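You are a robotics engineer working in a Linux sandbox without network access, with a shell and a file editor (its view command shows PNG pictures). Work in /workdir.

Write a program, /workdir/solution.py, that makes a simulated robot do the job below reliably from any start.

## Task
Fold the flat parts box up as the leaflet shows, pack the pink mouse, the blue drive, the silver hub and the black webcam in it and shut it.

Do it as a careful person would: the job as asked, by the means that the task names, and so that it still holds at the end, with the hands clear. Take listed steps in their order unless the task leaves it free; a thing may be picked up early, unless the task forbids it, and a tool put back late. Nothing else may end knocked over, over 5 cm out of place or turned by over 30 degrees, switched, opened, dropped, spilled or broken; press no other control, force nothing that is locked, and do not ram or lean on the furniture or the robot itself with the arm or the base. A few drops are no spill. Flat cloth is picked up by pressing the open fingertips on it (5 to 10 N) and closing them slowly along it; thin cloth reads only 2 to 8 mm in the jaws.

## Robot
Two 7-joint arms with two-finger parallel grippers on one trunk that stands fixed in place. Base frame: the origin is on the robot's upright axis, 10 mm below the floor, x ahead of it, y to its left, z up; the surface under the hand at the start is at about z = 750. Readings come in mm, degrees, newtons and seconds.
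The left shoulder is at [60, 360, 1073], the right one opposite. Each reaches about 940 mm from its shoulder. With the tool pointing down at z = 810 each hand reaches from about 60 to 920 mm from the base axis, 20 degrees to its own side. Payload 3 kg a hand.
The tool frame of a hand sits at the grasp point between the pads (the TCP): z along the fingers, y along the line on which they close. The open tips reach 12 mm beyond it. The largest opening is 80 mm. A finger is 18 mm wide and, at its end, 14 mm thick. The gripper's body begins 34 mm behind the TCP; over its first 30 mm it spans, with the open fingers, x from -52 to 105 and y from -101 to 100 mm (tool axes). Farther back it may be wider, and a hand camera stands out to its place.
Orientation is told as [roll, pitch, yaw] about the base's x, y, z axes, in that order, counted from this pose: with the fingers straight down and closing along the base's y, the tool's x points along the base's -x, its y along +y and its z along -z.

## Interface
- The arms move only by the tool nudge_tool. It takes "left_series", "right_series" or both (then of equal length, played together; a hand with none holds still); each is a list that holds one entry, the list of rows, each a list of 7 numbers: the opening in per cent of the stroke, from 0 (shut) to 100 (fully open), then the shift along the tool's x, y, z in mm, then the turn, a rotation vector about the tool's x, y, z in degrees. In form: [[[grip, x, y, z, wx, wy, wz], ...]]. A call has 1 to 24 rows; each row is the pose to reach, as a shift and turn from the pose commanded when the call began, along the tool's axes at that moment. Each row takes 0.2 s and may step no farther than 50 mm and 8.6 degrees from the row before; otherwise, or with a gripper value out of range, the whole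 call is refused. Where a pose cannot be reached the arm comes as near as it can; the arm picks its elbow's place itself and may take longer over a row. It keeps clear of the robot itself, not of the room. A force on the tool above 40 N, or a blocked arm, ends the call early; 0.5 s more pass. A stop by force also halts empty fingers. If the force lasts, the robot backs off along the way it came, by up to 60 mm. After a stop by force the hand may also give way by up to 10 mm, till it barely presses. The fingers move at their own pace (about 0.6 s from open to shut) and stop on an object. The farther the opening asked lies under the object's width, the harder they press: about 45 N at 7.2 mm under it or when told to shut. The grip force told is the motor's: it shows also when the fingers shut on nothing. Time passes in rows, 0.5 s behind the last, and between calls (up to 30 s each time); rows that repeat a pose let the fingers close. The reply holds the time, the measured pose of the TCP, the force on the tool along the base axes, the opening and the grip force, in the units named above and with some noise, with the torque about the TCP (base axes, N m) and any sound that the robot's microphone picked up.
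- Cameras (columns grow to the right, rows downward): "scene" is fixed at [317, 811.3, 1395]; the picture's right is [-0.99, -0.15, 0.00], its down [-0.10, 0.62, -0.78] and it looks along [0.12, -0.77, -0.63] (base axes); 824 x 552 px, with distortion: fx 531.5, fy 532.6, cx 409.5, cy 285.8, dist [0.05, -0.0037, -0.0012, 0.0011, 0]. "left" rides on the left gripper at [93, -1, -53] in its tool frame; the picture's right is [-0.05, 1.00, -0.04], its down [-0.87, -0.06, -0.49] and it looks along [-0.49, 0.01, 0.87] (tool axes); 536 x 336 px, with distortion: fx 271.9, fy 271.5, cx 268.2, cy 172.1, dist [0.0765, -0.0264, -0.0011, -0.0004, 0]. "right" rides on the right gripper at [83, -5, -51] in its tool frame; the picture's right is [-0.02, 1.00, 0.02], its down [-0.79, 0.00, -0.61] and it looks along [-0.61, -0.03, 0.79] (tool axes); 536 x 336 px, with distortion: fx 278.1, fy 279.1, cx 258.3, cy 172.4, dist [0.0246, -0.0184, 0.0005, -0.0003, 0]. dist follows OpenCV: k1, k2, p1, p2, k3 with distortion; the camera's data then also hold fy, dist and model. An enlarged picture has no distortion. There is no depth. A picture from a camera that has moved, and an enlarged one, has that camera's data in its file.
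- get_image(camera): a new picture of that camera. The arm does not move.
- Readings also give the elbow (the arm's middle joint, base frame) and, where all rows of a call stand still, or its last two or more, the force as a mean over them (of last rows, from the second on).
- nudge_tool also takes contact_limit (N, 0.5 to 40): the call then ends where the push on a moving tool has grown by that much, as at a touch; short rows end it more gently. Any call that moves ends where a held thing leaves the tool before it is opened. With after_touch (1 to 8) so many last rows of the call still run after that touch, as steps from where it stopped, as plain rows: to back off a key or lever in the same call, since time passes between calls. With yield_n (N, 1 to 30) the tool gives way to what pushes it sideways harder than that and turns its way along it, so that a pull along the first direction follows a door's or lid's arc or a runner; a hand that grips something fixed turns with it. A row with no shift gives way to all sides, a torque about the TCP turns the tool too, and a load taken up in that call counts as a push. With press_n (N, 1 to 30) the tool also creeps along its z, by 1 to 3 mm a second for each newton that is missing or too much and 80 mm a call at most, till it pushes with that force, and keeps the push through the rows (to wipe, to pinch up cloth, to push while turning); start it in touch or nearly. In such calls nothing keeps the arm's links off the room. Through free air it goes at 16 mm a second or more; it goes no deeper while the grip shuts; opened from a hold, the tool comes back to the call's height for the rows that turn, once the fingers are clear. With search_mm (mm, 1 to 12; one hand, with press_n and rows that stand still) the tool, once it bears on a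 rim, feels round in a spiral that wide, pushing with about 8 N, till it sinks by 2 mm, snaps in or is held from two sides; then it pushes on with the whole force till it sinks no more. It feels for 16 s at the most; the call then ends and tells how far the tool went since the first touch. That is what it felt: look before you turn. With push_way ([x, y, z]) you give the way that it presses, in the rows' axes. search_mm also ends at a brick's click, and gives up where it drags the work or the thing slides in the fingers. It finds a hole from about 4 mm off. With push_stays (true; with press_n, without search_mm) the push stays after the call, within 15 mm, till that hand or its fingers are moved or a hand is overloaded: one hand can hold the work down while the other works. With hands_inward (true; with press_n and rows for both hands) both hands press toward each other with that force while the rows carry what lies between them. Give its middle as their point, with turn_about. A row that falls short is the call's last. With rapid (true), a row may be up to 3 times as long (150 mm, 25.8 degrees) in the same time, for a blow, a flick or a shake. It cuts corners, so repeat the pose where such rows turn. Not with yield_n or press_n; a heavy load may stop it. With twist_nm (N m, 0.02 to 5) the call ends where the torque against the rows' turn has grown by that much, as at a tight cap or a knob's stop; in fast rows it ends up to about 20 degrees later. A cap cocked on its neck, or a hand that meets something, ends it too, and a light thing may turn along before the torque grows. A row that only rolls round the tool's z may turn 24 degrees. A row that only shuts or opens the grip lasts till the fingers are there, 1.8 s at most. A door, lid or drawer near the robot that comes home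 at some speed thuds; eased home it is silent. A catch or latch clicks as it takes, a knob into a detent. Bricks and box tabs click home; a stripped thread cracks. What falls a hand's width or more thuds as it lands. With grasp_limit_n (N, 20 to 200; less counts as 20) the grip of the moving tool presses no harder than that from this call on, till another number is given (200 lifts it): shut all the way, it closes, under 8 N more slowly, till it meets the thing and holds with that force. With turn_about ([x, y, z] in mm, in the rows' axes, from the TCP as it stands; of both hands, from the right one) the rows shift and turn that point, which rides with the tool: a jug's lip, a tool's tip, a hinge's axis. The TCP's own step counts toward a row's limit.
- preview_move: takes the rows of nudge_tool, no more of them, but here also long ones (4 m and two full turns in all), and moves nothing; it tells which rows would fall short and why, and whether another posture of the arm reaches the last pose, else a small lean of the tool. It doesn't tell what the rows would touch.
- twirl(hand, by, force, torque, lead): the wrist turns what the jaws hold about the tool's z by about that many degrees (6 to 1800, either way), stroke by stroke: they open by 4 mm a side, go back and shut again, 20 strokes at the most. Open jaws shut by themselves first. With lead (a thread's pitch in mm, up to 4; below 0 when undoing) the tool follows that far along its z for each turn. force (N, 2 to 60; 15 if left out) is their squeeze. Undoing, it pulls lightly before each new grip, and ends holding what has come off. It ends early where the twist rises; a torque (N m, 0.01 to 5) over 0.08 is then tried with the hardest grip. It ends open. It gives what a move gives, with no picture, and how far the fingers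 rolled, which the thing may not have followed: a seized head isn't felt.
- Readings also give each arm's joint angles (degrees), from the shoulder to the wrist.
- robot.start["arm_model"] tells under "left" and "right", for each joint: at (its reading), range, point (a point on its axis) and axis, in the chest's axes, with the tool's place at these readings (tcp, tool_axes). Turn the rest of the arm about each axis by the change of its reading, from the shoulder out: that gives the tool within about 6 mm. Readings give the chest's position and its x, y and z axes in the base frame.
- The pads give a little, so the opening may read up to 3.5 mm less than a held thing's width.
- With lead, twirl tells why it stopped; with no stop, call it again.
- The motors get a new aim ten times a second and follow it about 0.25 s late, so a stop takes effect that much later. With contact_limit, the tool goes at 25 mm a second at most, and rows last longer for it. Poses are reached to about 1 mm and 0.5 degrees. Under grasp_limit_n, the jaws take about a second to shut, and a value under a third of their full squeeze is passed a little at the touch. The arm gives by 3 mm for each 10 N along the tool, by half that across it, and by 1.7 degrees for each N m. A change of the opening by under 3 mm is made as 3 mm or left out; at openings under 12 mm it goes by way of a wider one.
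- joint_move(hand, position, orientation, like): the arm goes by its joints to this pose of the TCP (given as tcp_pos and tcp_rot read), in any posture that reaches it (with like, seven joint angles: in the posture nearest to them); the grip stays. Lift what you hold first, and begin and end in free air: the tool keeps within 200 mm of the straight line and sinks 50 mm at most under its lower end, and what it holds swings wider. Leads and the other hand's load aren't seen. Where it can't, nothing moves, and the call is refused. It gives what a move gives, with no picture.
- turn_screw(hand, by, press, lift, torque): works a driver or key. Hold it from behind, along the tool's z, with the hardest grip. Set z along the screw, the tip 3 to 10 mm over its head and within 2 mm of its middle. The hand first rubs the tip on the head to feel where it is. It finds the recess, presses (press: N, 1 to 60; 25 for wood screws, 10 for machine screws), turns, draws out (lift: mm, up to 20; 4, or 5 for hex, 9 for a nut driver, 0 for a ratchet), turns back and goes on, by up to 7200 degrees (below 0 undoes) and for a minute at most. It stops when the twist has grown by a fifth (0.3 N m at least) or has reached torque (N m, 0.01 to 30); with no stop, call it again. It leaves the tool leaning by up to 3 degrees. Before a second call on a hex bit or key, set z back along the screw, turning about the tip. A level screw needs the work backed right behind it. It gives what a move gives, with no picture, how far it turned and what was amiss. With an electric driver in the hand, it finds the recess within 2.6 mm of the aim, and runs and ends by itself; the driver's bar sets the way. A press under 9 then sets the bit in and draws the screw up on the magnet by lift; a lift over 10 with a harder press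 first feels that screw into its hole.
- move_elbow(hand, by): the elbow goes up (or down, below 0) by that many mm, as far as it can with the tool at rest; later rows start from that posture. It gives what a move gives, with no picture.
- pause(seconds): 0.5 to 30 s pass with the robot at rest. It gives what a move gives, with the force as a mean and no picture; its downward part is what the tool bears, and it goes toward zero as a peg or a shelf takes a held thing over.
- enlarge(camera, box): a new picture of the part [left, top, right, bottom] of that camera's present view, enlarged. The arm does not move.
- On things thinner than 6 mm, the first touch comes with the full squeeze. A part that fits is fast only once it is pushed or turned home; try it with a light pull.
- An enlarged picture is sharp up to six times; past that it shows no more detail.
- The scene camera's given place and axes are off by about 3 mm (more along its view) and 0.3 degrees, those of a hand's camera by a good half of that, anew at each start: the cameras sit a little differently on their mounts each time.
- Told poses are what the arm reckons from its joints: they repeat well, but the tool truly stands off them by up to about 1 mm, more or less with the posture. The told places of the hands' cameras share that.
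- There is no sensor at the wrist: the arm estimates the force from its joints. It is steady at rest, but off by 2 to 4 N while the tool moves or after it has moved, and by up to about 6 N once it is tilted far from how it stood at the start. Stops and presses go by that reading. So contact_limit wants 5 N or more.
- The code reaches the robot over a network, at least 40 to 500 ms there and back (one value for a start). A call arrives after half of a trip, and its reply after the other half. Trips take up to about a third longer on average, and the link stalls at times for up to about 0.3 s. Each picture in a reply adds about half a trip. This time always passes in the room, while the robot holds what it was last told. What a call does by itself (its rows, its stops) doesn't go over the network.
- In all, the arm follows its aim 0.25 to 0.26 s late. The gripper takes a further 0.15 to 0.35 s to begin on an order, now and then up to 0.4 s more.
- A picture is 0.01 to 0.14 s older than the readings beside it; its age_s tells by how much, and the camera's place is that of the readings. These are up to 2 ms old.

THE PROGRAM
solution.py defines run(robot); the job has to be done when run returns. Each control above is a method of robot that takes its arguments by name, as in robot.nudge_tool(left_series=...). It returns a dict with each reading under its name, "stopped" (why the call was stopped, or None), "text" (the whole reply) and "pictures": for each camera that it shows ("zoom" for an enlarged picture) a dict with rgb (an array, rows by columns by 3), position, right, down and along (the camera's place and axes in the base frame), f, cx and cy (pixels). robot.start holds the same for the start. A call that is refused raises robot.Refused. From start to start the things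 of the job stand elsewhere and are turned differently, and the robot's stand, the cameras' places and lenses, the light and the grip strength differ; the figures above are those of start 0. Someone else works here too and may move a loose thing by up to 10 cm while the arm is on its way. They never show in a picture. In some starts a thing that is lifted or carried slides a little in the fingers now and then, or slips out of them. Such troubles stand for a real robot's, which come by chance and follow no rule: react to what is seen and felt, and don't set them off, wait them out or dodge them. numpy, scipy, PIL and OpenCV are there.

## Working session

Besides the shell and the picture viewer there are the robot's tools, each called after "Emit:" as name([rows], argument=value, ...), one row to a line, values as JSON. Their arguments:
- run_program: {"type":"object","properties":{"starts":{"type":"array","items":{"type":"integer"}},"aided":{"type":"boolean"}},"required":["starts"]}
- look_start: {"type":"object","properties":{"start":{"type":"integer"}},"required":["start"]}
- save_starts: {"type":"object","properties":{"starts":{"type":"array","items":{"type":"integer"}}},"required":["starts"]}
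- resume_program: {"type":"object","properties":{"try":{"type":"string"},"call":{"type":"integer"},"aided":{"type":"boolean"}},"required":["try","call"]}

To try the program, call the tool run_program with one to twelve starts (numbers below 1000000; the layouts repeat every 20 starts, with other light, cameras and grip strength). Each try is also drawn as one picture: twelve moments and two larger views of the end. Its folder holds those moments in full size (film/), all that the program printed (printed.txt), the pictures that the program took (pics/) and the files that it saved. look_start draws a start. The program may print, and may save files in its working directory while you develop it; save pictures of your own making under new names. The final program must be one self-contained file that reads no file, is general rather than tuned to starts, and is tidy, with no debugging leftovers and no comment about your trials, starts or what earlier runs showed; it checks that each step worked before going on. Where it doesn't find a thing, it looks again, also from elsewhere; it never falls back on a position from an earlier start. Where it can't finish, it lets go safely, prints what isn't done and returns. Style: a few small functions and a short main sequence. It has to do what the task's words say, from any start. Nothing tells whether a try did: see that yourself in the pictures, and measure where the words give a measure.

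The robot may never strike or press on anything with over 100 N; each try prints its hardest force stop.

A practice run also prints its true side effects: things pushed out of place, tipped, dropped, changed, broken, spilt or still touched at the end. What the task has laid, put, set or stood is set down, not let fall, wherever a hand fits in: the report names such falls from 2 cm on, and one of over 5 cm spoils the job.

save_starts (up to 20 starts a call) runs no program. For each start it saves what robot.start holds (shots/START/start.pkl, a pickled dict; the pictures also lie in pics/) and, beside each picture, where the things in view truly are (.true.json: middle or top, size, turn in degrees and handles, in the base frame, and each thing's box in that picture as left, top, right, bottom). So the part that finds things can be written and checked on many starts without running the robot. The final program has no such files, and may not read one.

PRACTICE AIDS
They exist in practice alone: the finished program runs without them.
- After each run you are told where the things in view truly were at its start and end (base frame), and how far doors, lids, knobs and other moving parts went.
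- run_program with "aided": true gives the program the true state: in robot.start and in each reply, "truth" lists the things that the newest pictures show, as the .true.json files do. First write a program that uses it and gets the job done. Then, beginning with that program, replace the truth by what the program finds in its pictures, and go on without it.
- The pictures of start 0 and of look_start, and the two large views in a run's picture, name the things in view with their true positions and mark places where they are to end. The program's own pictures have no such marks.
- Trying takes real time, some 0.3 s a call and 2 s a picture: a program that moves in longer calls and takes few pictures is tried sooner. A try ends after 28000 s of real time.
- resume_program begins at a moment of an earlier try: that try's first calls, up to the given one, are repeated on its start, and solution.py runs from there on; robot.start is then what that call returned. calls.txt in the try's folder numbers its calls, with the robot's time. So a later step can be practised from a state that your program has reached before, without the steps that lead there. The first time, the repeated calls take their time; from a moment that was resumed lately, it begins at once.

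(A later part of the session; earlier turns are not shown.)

```bash
cd /workdir && ls && wc -l src/*.py dev/*.py && cat src/10_geometry.py src/20_blank.py
```

```text
dev
pics
runs
shots
solution.py
src
start0
   94 src/10_geometry.py
   59 src/20_blank.py
  153 src/30_arm.py
  143 src/40_plan.py
  393 src/60_fold.py
   31 src/70_pack.py
   19 dev/arm.py
   11 dev/chk.py
   28 dev/geo.py
   62 dev/hooks.py
   10 dev/leaf.py
  126 dev/lib.py
   17 dev/maps.py
   17 dev/mont.py
   16 dev/off.py
   21 dev/ortho.py
   10 dev/sum.py
   42 dev/trial.py
 1252 total
"""Fold the flat parts box, pack the four things in it and shut it.

Lengths are in mm and angles in degrees. The box frame has its origin on the table under the
middle of the box's floor, y toward the lid and z up.
"""
from collections import namedtuple
from itertools import product

import cv2
import numpy as np
from scipy import ndimage
from scipy.optimize import least_squares
from scipy.spatial.distance import cdist
from scipy.spatial.transform import Rotation


class Trouble(Exception):
    """A step did not work out."""


# ---------------------------------------------------------------- geometry

def vec(*values):
    return np.array(values, float)


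X, Y, UP = np.eye(3)
TOOL_DOWN = np.diag([-1.0, 1.0, -1.0])
Pose = namedtuple("Pose", "p R gap")


def turn(axis, angle):
    return Rotation.from_rotvec(np.multiply.outer(angle, axis), degrees=True).as_matrix()


def heading(angle):
    return vec(np.cos(np.radians(angle)), np.sin(np.radians(angle)), 0)


def azimuth(v):
    return np.degrees(np.arctan2(v[..., 1], v[..., 0]))


def norm(v):
    return np.linalg.norm(v, axis=-1)


def along(corners, spacing):
    """Points along the line through the corners."""
    corners = np.asarray(corners, float)
    return np.vstack([np.linspace(a, b, int(norm(b - a) / spacing) + 2)
                      for a, b in zip(corners, corners[1:])])


def box_distance(points, low, high):
    """Signed distance of points from an axis-aligned box."""
    out = np.maximum(np.subtract(low, points), np.subtract(points, high))
    return norm(np.maximum(out, 0)) + np.minimum(out.max(-1), 0)


class Frame:
    """A place on the table with a turn about the vertical."""

    def __init__(self, origin, yaw):
        self.origin, self.yaw, self.R = np.array(origin, float), yaw, turn(UP, yaw)

    def swung(self, pivot, axis, angle, lift=0):
        """This frame turned about a line given in it, and lifted."""
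        frame = Frame(self.origin, self.yaw)
        frame.R = self.R @ turn(axis, angle)
        frame.origin = self.to_base(pivot) - frame.R @ pivot + UP * lift
        return frame

    def to_base(self, points):
        return np.asarray(points, float) @ self.R.T + self.origin

    def to_local(self, points):
        return (np.asarray(points, float) - self.origin) @ self.R

    def tool(self, camera, lean=0, toward=0):
        """Tool axes: fingers down, camera toward one azimuth, wrist leaning toward another."""
        return self.R @ turn(heading(toward + 90), lean) @ turn(UP, camera - 180) @ TOOL_DOWN

    def pose(self, point, R, gap, side=None):
        """Pose with the middle of the fingertips at the point, or, with a side (an azimuth),
        the gripping edge of the fingertip on that side."""
        y = 0 if side is None else gap / 2 * np.sign(R[:, 1] @ self.R @ heading(side))
        return Pose(self.to_base(point) - R @ vec(0, y, TIP), R, gap)


def shifted(pose, by):
    return pose._replace(p=pose.p + by)


# ---------------------------------------------------------------- the blank

CARD = 3.0
Panel = namedtuple("Panel", "parent outward hinge outline")


def mirrored(half):
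    return half + [(-x, y) for x, y in reversed(half)]


def cut_blank():
    """The panels as they lie flat: parent, azimuth away from it, place of the crease, outline."""
    panels = {
        "floor": Panel(None, 0, 0, mirrored([(101.5, -81.5), (101.5, 81.5)])),
        "front wall": Panel("floor", -90, 81.5, mirrored([(102.5, -126.5), (102.5, -81.5)])),
        "wall top": Panel("front wall", -90, 126.5, mirrored([(98.5, -133.3), (98.5, -126.5)])),
        "inner wall": Panel("wall top", -90, 133.3, mirrored([(95.5, -175.3), (98.5, -133.3)])),
        "back wall": Panel("floor", 90, 81.5, mirrored([(101, 81.5), (101, 126.5)])),
        "lid": Panel("back wall", 90, 126.5, mirrored([(97.2, 126.5), (97.2, 279.3)])),
        "flap": Panel("lid", 90, 279.3, mirrored([(91.5, 279.3), (80, 315.5)])),
    }
    for side, sign, outward in (("right", 1, 0), ("left", -1, 180)):
        for name, parent, way, hinge, outline in (
            ("side", "floor", outward, 101.5,
             [(101.5, -78.3), (146.5, -78.3), (146.5, 78.3), (101.5, 78.3)]),
            ("back ear", f"{side} side", 90, 78.3,
             [(104, 78.3), (144.5, 78.3), (144.5, 110), (134.5, 130), (104, 130)]),
            ("front ear", f"{side} side", -90, 78.3,
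             [(104, -136.5), (134, -136.5), (144, -116), (144, -78.3), (104, -78.3)]),
            ("wing", "lid", outward, 97.2,
             [(97.2, 131.5), (106, 134), (118, 146), (133.2, 172), (133.2, 258), (97.2, 272)]),
        ):
            panels[f"{side} {name}"] = Panel(parent, way, hinge,
                                             [(sign * x, y) for x, y in outline][::sign])
    return panels


PANELS = cut_blank()


def folded(name, angles, points=None):
    """Where points of a panel (its outline if none are given) are at these crease angles."""
    points = np.array(PANELS[name].outline if points is None else points, float)
    if points.shape[1] == 2:
        points = np.column_stack([points, np.full(len(points), CARD / 2)])
    while (panel := PANELS[name]).parent:
        pivot = heading(panel.outward) * panel.hinge + UP * CARD / 2
        points = (points - pivot) @ turn(heading(panel.outward - 90), angles.get(name, 0)).T + pivot
        name = panel.parent
    return points


def standing_edges(*states):
    """Points on all card edges that are off the table in any of these states."""
    outlines = [folded(name, angles) for angles in states for name in PANELS]
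    points = np.vstack([along([*corners, corners[0]], 10) for corners in outlines])
    return np.unique(points[points[:, 2] > 2 * CARD].round(), axis=0)
```

```bash
cd /workdir && cat src/30_arm.py src/40_plan.py
```

```text
# ---------------------------------------------------------------- the arms

TIP = 12.0
FINGER = 13.0
OPEN = 80.0
HAND_BOXES = [((-22, -101, -60), (22, 101, -34)), ((-32, -101, -140), (32, 101, -60)),
              ((-52, -40, -80), (-20, 40, -40)), ((20, -12, -95), (80, 12, -55))]


class Arm:
    """One arm: a model of its links, and the calls that move it."""

    def __init__(self, robot, name):
        self.robot, self.name, self.reply = robot, name, robot.start
        self.model = {key: np.array(value) for key, value in robot.start["arm_model"][name].items()}
        self.chest = vec(*robot.start["chest position"])
        self.shoulder = self.chest + self.model["point"][0]
        self.sign = self.model["axis"][0][2]
        self.aim = self.measured()
        self.camera = (robot.start["pictures"][name]["position"] - self.aim.p) @ self.aim.R

    def read(self, key):
        return np.array(self.reply[f"{self.name}_{key}"], float)

    def measured(self):
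        R = Rotation.from_euler("xyz", self.read("tcp_rot"), degrees=True).as_matrix() @ TOOL_DOWN
        return Pose(self.read("tcp_pos"), R, float(self.read("finger_gap")))

    def joints(self):
        return self.read("joint angles")

    def links(self, q):
        """Joint points, joint axes, tool place and tool axes for rows of joint angles."""
        R, shift, points, axes = np.tile(np.eye(3), (len(q), 1, 1)), self.chest, [], []
        model = self.model
        for axis, point, angle in zip(model["axis"], model["point"], (q - model["at"]).T):
            points.append(R @ point + shift)
            axes.append(R @ axis)
            R = R @ turn(axis, angle)
            shift = points[-1] - R @ point
        return np.array(points), np.array(axes), R @ model["tcp"] + shift, R @ model["tool_axes"].T

    def solve(self, poses, swivel=0.0):
        """Joint angles for the poses, and the degrees to spare before a joint's limit."""
        p, R = np.array([pose.p for pose in poses]), np.array([pose.R for pose in poses])
        q = np.tile(vec(0, 15, 0, 120, 0, 50, 0), (len(p), 1))
        bearing = azimuth(p - 200 * R[:, :, 2] - self.shoulder)
        q[:, 0], q[:, 2] = self.sign * bearing - 0.8 * swivel, swivel
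        q[:, 6] = self.sign * (bearing - azimuth(R[:, :, 0]) + 180)
        liked = q.copy()
        for pull in [0.6] * 9 + [0] * 3:
            points, axes, at, now = self.links(q)
            error = np.hstack([(p - at) / 300, np.cross(now, R, axis=1).sum(2) / 2])[..., None]
            J = np.dstack([np.cross(axes, at - points) / 300, axes]).transpose(1, 2, 0)
            Jt = J.transpose(0, 2, 1)
            step = np.radians((liked - q) * (0, 0, pull, 0, pull, 0, 0))[..., None]
            step = (step + Jt @ np.linalg.solve(J @ Jt + 1e-4 * np.eye(6), error - J @ step))[..., 0]
            q += np.degrees(step / np.maximum(1, 2 * np.abs(step).max(1, keepdims=True)))
        q[:, 6] = (q[:, 6] + 225) % 360 - 225
        low, high = self.model["range"].T
        low = np.maximum(low, (-180, -180, -180, 35, -180, -180, -360))  # the elbow stays bent
        spare = np.minimum(q - low, high - q).min(1)
        return q, np.where(norm(error[..., 0]) < 0.003, spare, -90)

    def balls(self, q):
        """The arm as balls (centres, radii): first its foot, last its hand."""
        (_, shoulder, _, elbow, wrist, _, flange), axes, p, R = self.links(np.atleast_2d(q))
        x, y, z = R.transpose(2, 0, 1)
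        upper, fore = self.sign * axes[2], self.sign * axes[4]
        balls = [(shoulder - UP * d, r) for d, r in ((290, 90), (200, 68), (120, 64))]
        balls += [(shoulder + axes[1] * d, 62) for d in (-60, 60)]
        balls += [(shoulder + upper * d, 60) for d in (130, 235)]
        balls += [(elbow + axes[3] * d, 58) for d in (-55, 55)]
        balls += [(wrist - fore * d + axes[5] * s, r) for d, s, r in (
            (295, 0, 58), (220, 0, 58), (175, 45, 45), (130, 72, 35), (90, 82, 35), (50, 88, 36),
            (0, 82, 50), (0, 35, 50), (0, -5, 50))]
        balls += [(flange - z * d, 48) for d in (145, 107, 71, 35)]
        balls += [(p - z * d + y * s, r) for d, r in ((120, 30), (88, 34), (58, 27))
                  for s in (-77, -38, 0, 38, 77)]
        balls += [(p - z * 62 - x * 28 + y * s, 27) for s in (-25, 25)]
        balls += [(p + R @ (self.camera - (3, 0, 8)), 26)]
        return np.stack([ball[0] for ball in balls], 1), vec(*[ball[1] for ball in balls])

    def hand_clearance(self, poses, points, fingers=True):
        """For each pose, the least distance between the hand and the points."""
        if not len(points):
            return np.full(len(poses), np.inf)
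        boxes = HAND_BOXES + [(self.camera - (22, 18, 26), self.camera + (15, 18, 10))]
        gaps = []
        for pose in poses:
            local = (points - pose.p) @ pose.R
            parts = [box_distance(local, *box) for box in boxes]
            if fingers:
                local[:, 1] = np.abs(local[:, 1]) - pose.gap / 2
                parts += [box_distance(local, (-9, 0, -7), (9, 13, TIP)),
                          box_distance(local, (-10, 4, -16), (10, 20, -7)),
                          box_distance(local, (-11, 8, -34), (11, 26, -16))]
            gaps.append(np.min(parts))
        return np.array(gaps)

    def jump(self, pose, q):
        """Go to the pose by the joints."""
        angles = Rotation.from_matrix(pose.R @ TOOL_DOWN).as_euler("xyz", degrees=True)
        try:
            self.reply = self.robot.joint_move(hand=self.name, position=pose.p.tolist(),
                                               orientation=angles.tolist(), like=q.tolist())
        except self.robot.Refused as refusal:
            raise Trouble(f"the {self.name} arm finds no way: {refusal}") from None
        self.aim = pose._replace(gap=self.aim.gap)
        self.check()

    def move(self, *poses, step=30, settle=0, **options):
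        """Go through the poses in straight lines, at most step mm a row."""
        path = [self.aim]
        for pose in poses:
            last = path[-1]
            swing = Rotation.from_matrix(last.R.T @ pose.R).as_rotvec(degrees=True)
            count = int(max(norm(pose.p - last.p) / step, norm(swing) / 6)) + 1
            path += [Pose(last.p + (pose.p - last.p) * t, last.R @ turn(swing, t), pose.gap)
                     for t in np.arange(1, count + 1) / count]
        path = path[1:] + path[-1:] * settle
        for first in range(0, len(path), 24):
            part, (p, R, _) = path[first:first + 24], self.aim
            rows = [[np.clip(100 * pose.gap / OPEN, 0, 100), *(pose.p - p) @ R,
                     *Rotation.from_matrix(R.T @ pose.R).as_rotvec(degrees=True)] for pose in part]
            self.reply = self.robot.nudge_tool(**{f"{self.name}_series": [np.array(rows).tolist()]},
                                               **options)
            self.aim = part[-1]
            self.check()

    def check(self):
        problem = self.reply["stopped"] or "out of reach" in self.reply["text"] and "out of reach"
        if problem:
            self.sync()
            raise Trouble(f"the {self.name} arm: {problem}")

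    def sync(self):
        """Take the measured pose as the commanded one; right only in free air."""
        self.aim = self.measured()._replace(gap=self.aim.gap)

    def grip(self, gap, **options):
        self.move(self.aim._replace(gap=gap), settle=1, **options)

    def press(self, way, force, *poses, **options):
        """Push that way (base axes) with that force while going through the poses."""
        self.move(*poses, press_n=force, push_way=(way @ self.aim.R).tolist(), **options)

    def back_off(self, *shifts, step=20):
        """Leave a contact by these shifts, one after the other."""
        self.move(*[shifted(self.aim, by) for by in np.cumsum(shifts, 0)], step=step)
        self.sync()


# ---------------------------------------------------------------- keeping clear

LEAFLET_HALF, LEAFLET_HEIGHT, LEAFLET_SLOPE = 210.0, 265.0, 54.0
ARM_MARGIN, LEAFLET_MARGIN, AMPLE = 22.0, 8.0, 20.0
HOVER = 85.0
SWIVELS = vec(0, -30, 30, -55, 55)


class Cell:
    """The two arms and what is known about the table."""

    def __init__(self, robot):
        self.robot = robot
        self.arms = self.left, self.right = Arm(robot, "left"), Arm(robot, "right")
        self.box = None      # Frame
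        self.angles = {}     # crease angles by panel
        self.leaflet = None  # Frame at the middle of its lower edge, x pointing into it
        self.things = {}     # loose things by name

    def other(self, arm):
        return self.right if arm is self.left else self.left

    def obstacles(self, *states, but=None):
        """Points on the loose things and on the card, as it is and in the given states."""
        card = standing_edges(self.angles, *[{**self.angles, **state} for state in states])
        things = [thing.points() for name, thing in self.things.items() if name != but]
        return np.vstack([self.box.to_base(card), *things])


def leaflet_distance(cell, points):
    x, y, z = np.moveaxis(cell.leaflet.to_local(points), -1, 0)
    cos, sin, _ = heading(LEAFLET_SLOPE)
    face = np.maximum.reduce([z * cos - x * sin, z - LEAFLET_HEIGHT, -x])
    beside = np.abs(y) - LEAFLET_HALF
    return np.where(beside > 0, np.hypot(np.maximum(face, 0), beside), face)


def room(cell, arm, q, others=None):
    """For rows of joint angles, the mm to spare from the leaflet, the table, the arm's own
    foot and the other arm in the given postures."""
    centres, radii = arm.balls(q)
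    spare = [leaflet_distance(cell, centres) - radii - LEAFLET_MARGIN,
             2 * (centres[:, 3:, 2] - radii[3:] - cell.box.origin[2])]
    spare += [norm(centres[:, 15:] - centres[:, [k]]) - radii[15:] - radii[k] - 10 for k in range(5)]
    if others is not None:
        theirs, their_radii = cell.other(arm).balls(others)
        for posture in theirs:
            apart = (cdist(centres.reshape(-1, 3), posture) - their_radii).min(1)
            spare.append(apart.reshape(len(centres), -1) - radii - ARM_MARGIN)
    return np.min([part.min(1) for part in spare], 0)


def ease(cell, arm, poses, others=None, swivel=0.0):
    """Joint angles for the poses, and how well each is reached: below 0 it is not."""
    q, spare = arm.solve(poses, swivel)
    return q, np.minimum(room(cell, arm, q, others), 3 * (spare - 2))


def travel(cell, arm, pose, q=None):
    """Take the hand through free air to the pose, by a detour if the direct way is tight."""
    start, end = arm.joints(), arm.solve([pose])[0][0] if q is None else q
    floor = min(arm.aim.p[2], pose.p[2]) - 12

    def clearance(a, b):
        t = np.linspace(0, 1, 13)[:, None, None]
        path = (a * (1 - t) + b * t).reshape(-1, 7)
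        spare = np.minimum(room(cell, arm, path, cell.other(arm).joints()),
                           2 * (arm.links(path)[2][:, 2] - floor))
        return spare.reshape(13, -1)

    direct = clearance(start, end)
    enough = min(direct[0, 0], direct[-1, 0], AMPLE) - 3
    if direct.min() < enough:
        middle = Rotation.from_matrix(arm.links(np.linspace(start, end, 5))[3]).as_matrix()
        detours = [Pose(p + vec(dx, -arm.sign * dy, dz), R, pose.gap)
                   for p, R in product((arm.aim.p, pose.p), middle)
                   for dx, dy, dz in product((-80, 0, 80), (0, 70, 160), (20, 110))]
        via, spare = arm.solve(detours)
        spare = np.minimum.reduce([clearance(start, via).min(0), clearance(via, end).min(0), 3 * spare])
        best = np.argmax(np.minimum(spare, enough) - (norm(via - start) + norm(via - end)) / 200)
        if max(spare[best], direct.min()) < min(enough, -8):
            raise Trouble(f"the {arm.name} arm has no clear way")
        if spare[best] > direct.min():
            arm.jump(detours[best], via[best])
    arm.jump(pose, end)
    if pose.gap != arm.aim.gap:
        arm.grip(pose.gap)


def rise(cell, arm, height=HOVER):
    """Lift the fingertips straight up to that height over the table."""
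    missing = cell.box.origin[2] + height + TIP - arm.measured().p[2]
    if missing > 3:
        arm.back_off(UP * (missing + 8))


def parking(cell, arm):
    place = Frame((*arm.shoulder[:2], cell.box.origin[2]), -arm.sign * 12)
    return place.pose((420, 0, 240), place.tool(180), arm.aim.gap)


def stand_by(cell, arm):
    """Take the arm to its own side, out of the other one's way."""
    if norm(parking(cell, arm).p - arm.aim.p) > 20:
        rise(cell, arm)
        travel(cell, arm, parking(cell, arm))


def hovering(cell, pose):
    return shifted(pose, UP * max(0, cell.box.origin[2] + DEV.get('hover', HOVER) + TIP - pose.p[2]))


def rate(cell, arm, poses, others, obstacles=()):
    """How well the arm goes through the poses, and the elbow's swivel for that."""
    path = [hovering(cell, poses[0]), *poses]
    q, spare = ease(cell, arm, path * len(SWIVELS), others, np.repeat(SWIVELS, len(path)))
    q, spare = q.reshape(len(SWIVELS), -1, 7), spare.reshape(len(SWIVELS), -1).min(1)
    free = min(5 * (arm.hand_clearance(poses, obstacles).min() - 1.5), AMPLE)
    spare = np.minimum(np.minimum(spare, free), 70 - np.abs(np.diff(q, axis=1)).max((1, 2)))
    scores = np.where(spare > -8, spare - np.abs(SWIVELS) / 12, -np.inf)
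    return scores.max(), SWIVELS[np.argmax(scores)]


def reach(cell, ways, obstacles=(), alone=True):
    """Choose the best of the ways (arm, poses, ...) and take its hand over the first pose.
    Unless the other hand is needed where it is, that one gets out of the way."""
    def others(arm):
        other = cell.other(arm)
        return other.solve([parking(cell, other)])[0] if alone else other.joints()

    scores, swivels = zip(*[rate(cell, way[0], way[1], others(way[0]), obstacles) for way in ways])
    best = int(np.argmax(scores))
    print('reach', np.round(scores), swivels[best])
    if scores[best] == -np.inf:
        why(cell, ways[:4], alone, obstacles)
        raise Trouble("no hand finds room")
    arm, above = ways[best][0], hovering(cell, ways[best][1][0])
    if alone:
        stand_by(cell, cell.other(arm))
    travel(cell, arm, above, arm.solve([above], swivels[best])[0][0])
    return ways[best]
```

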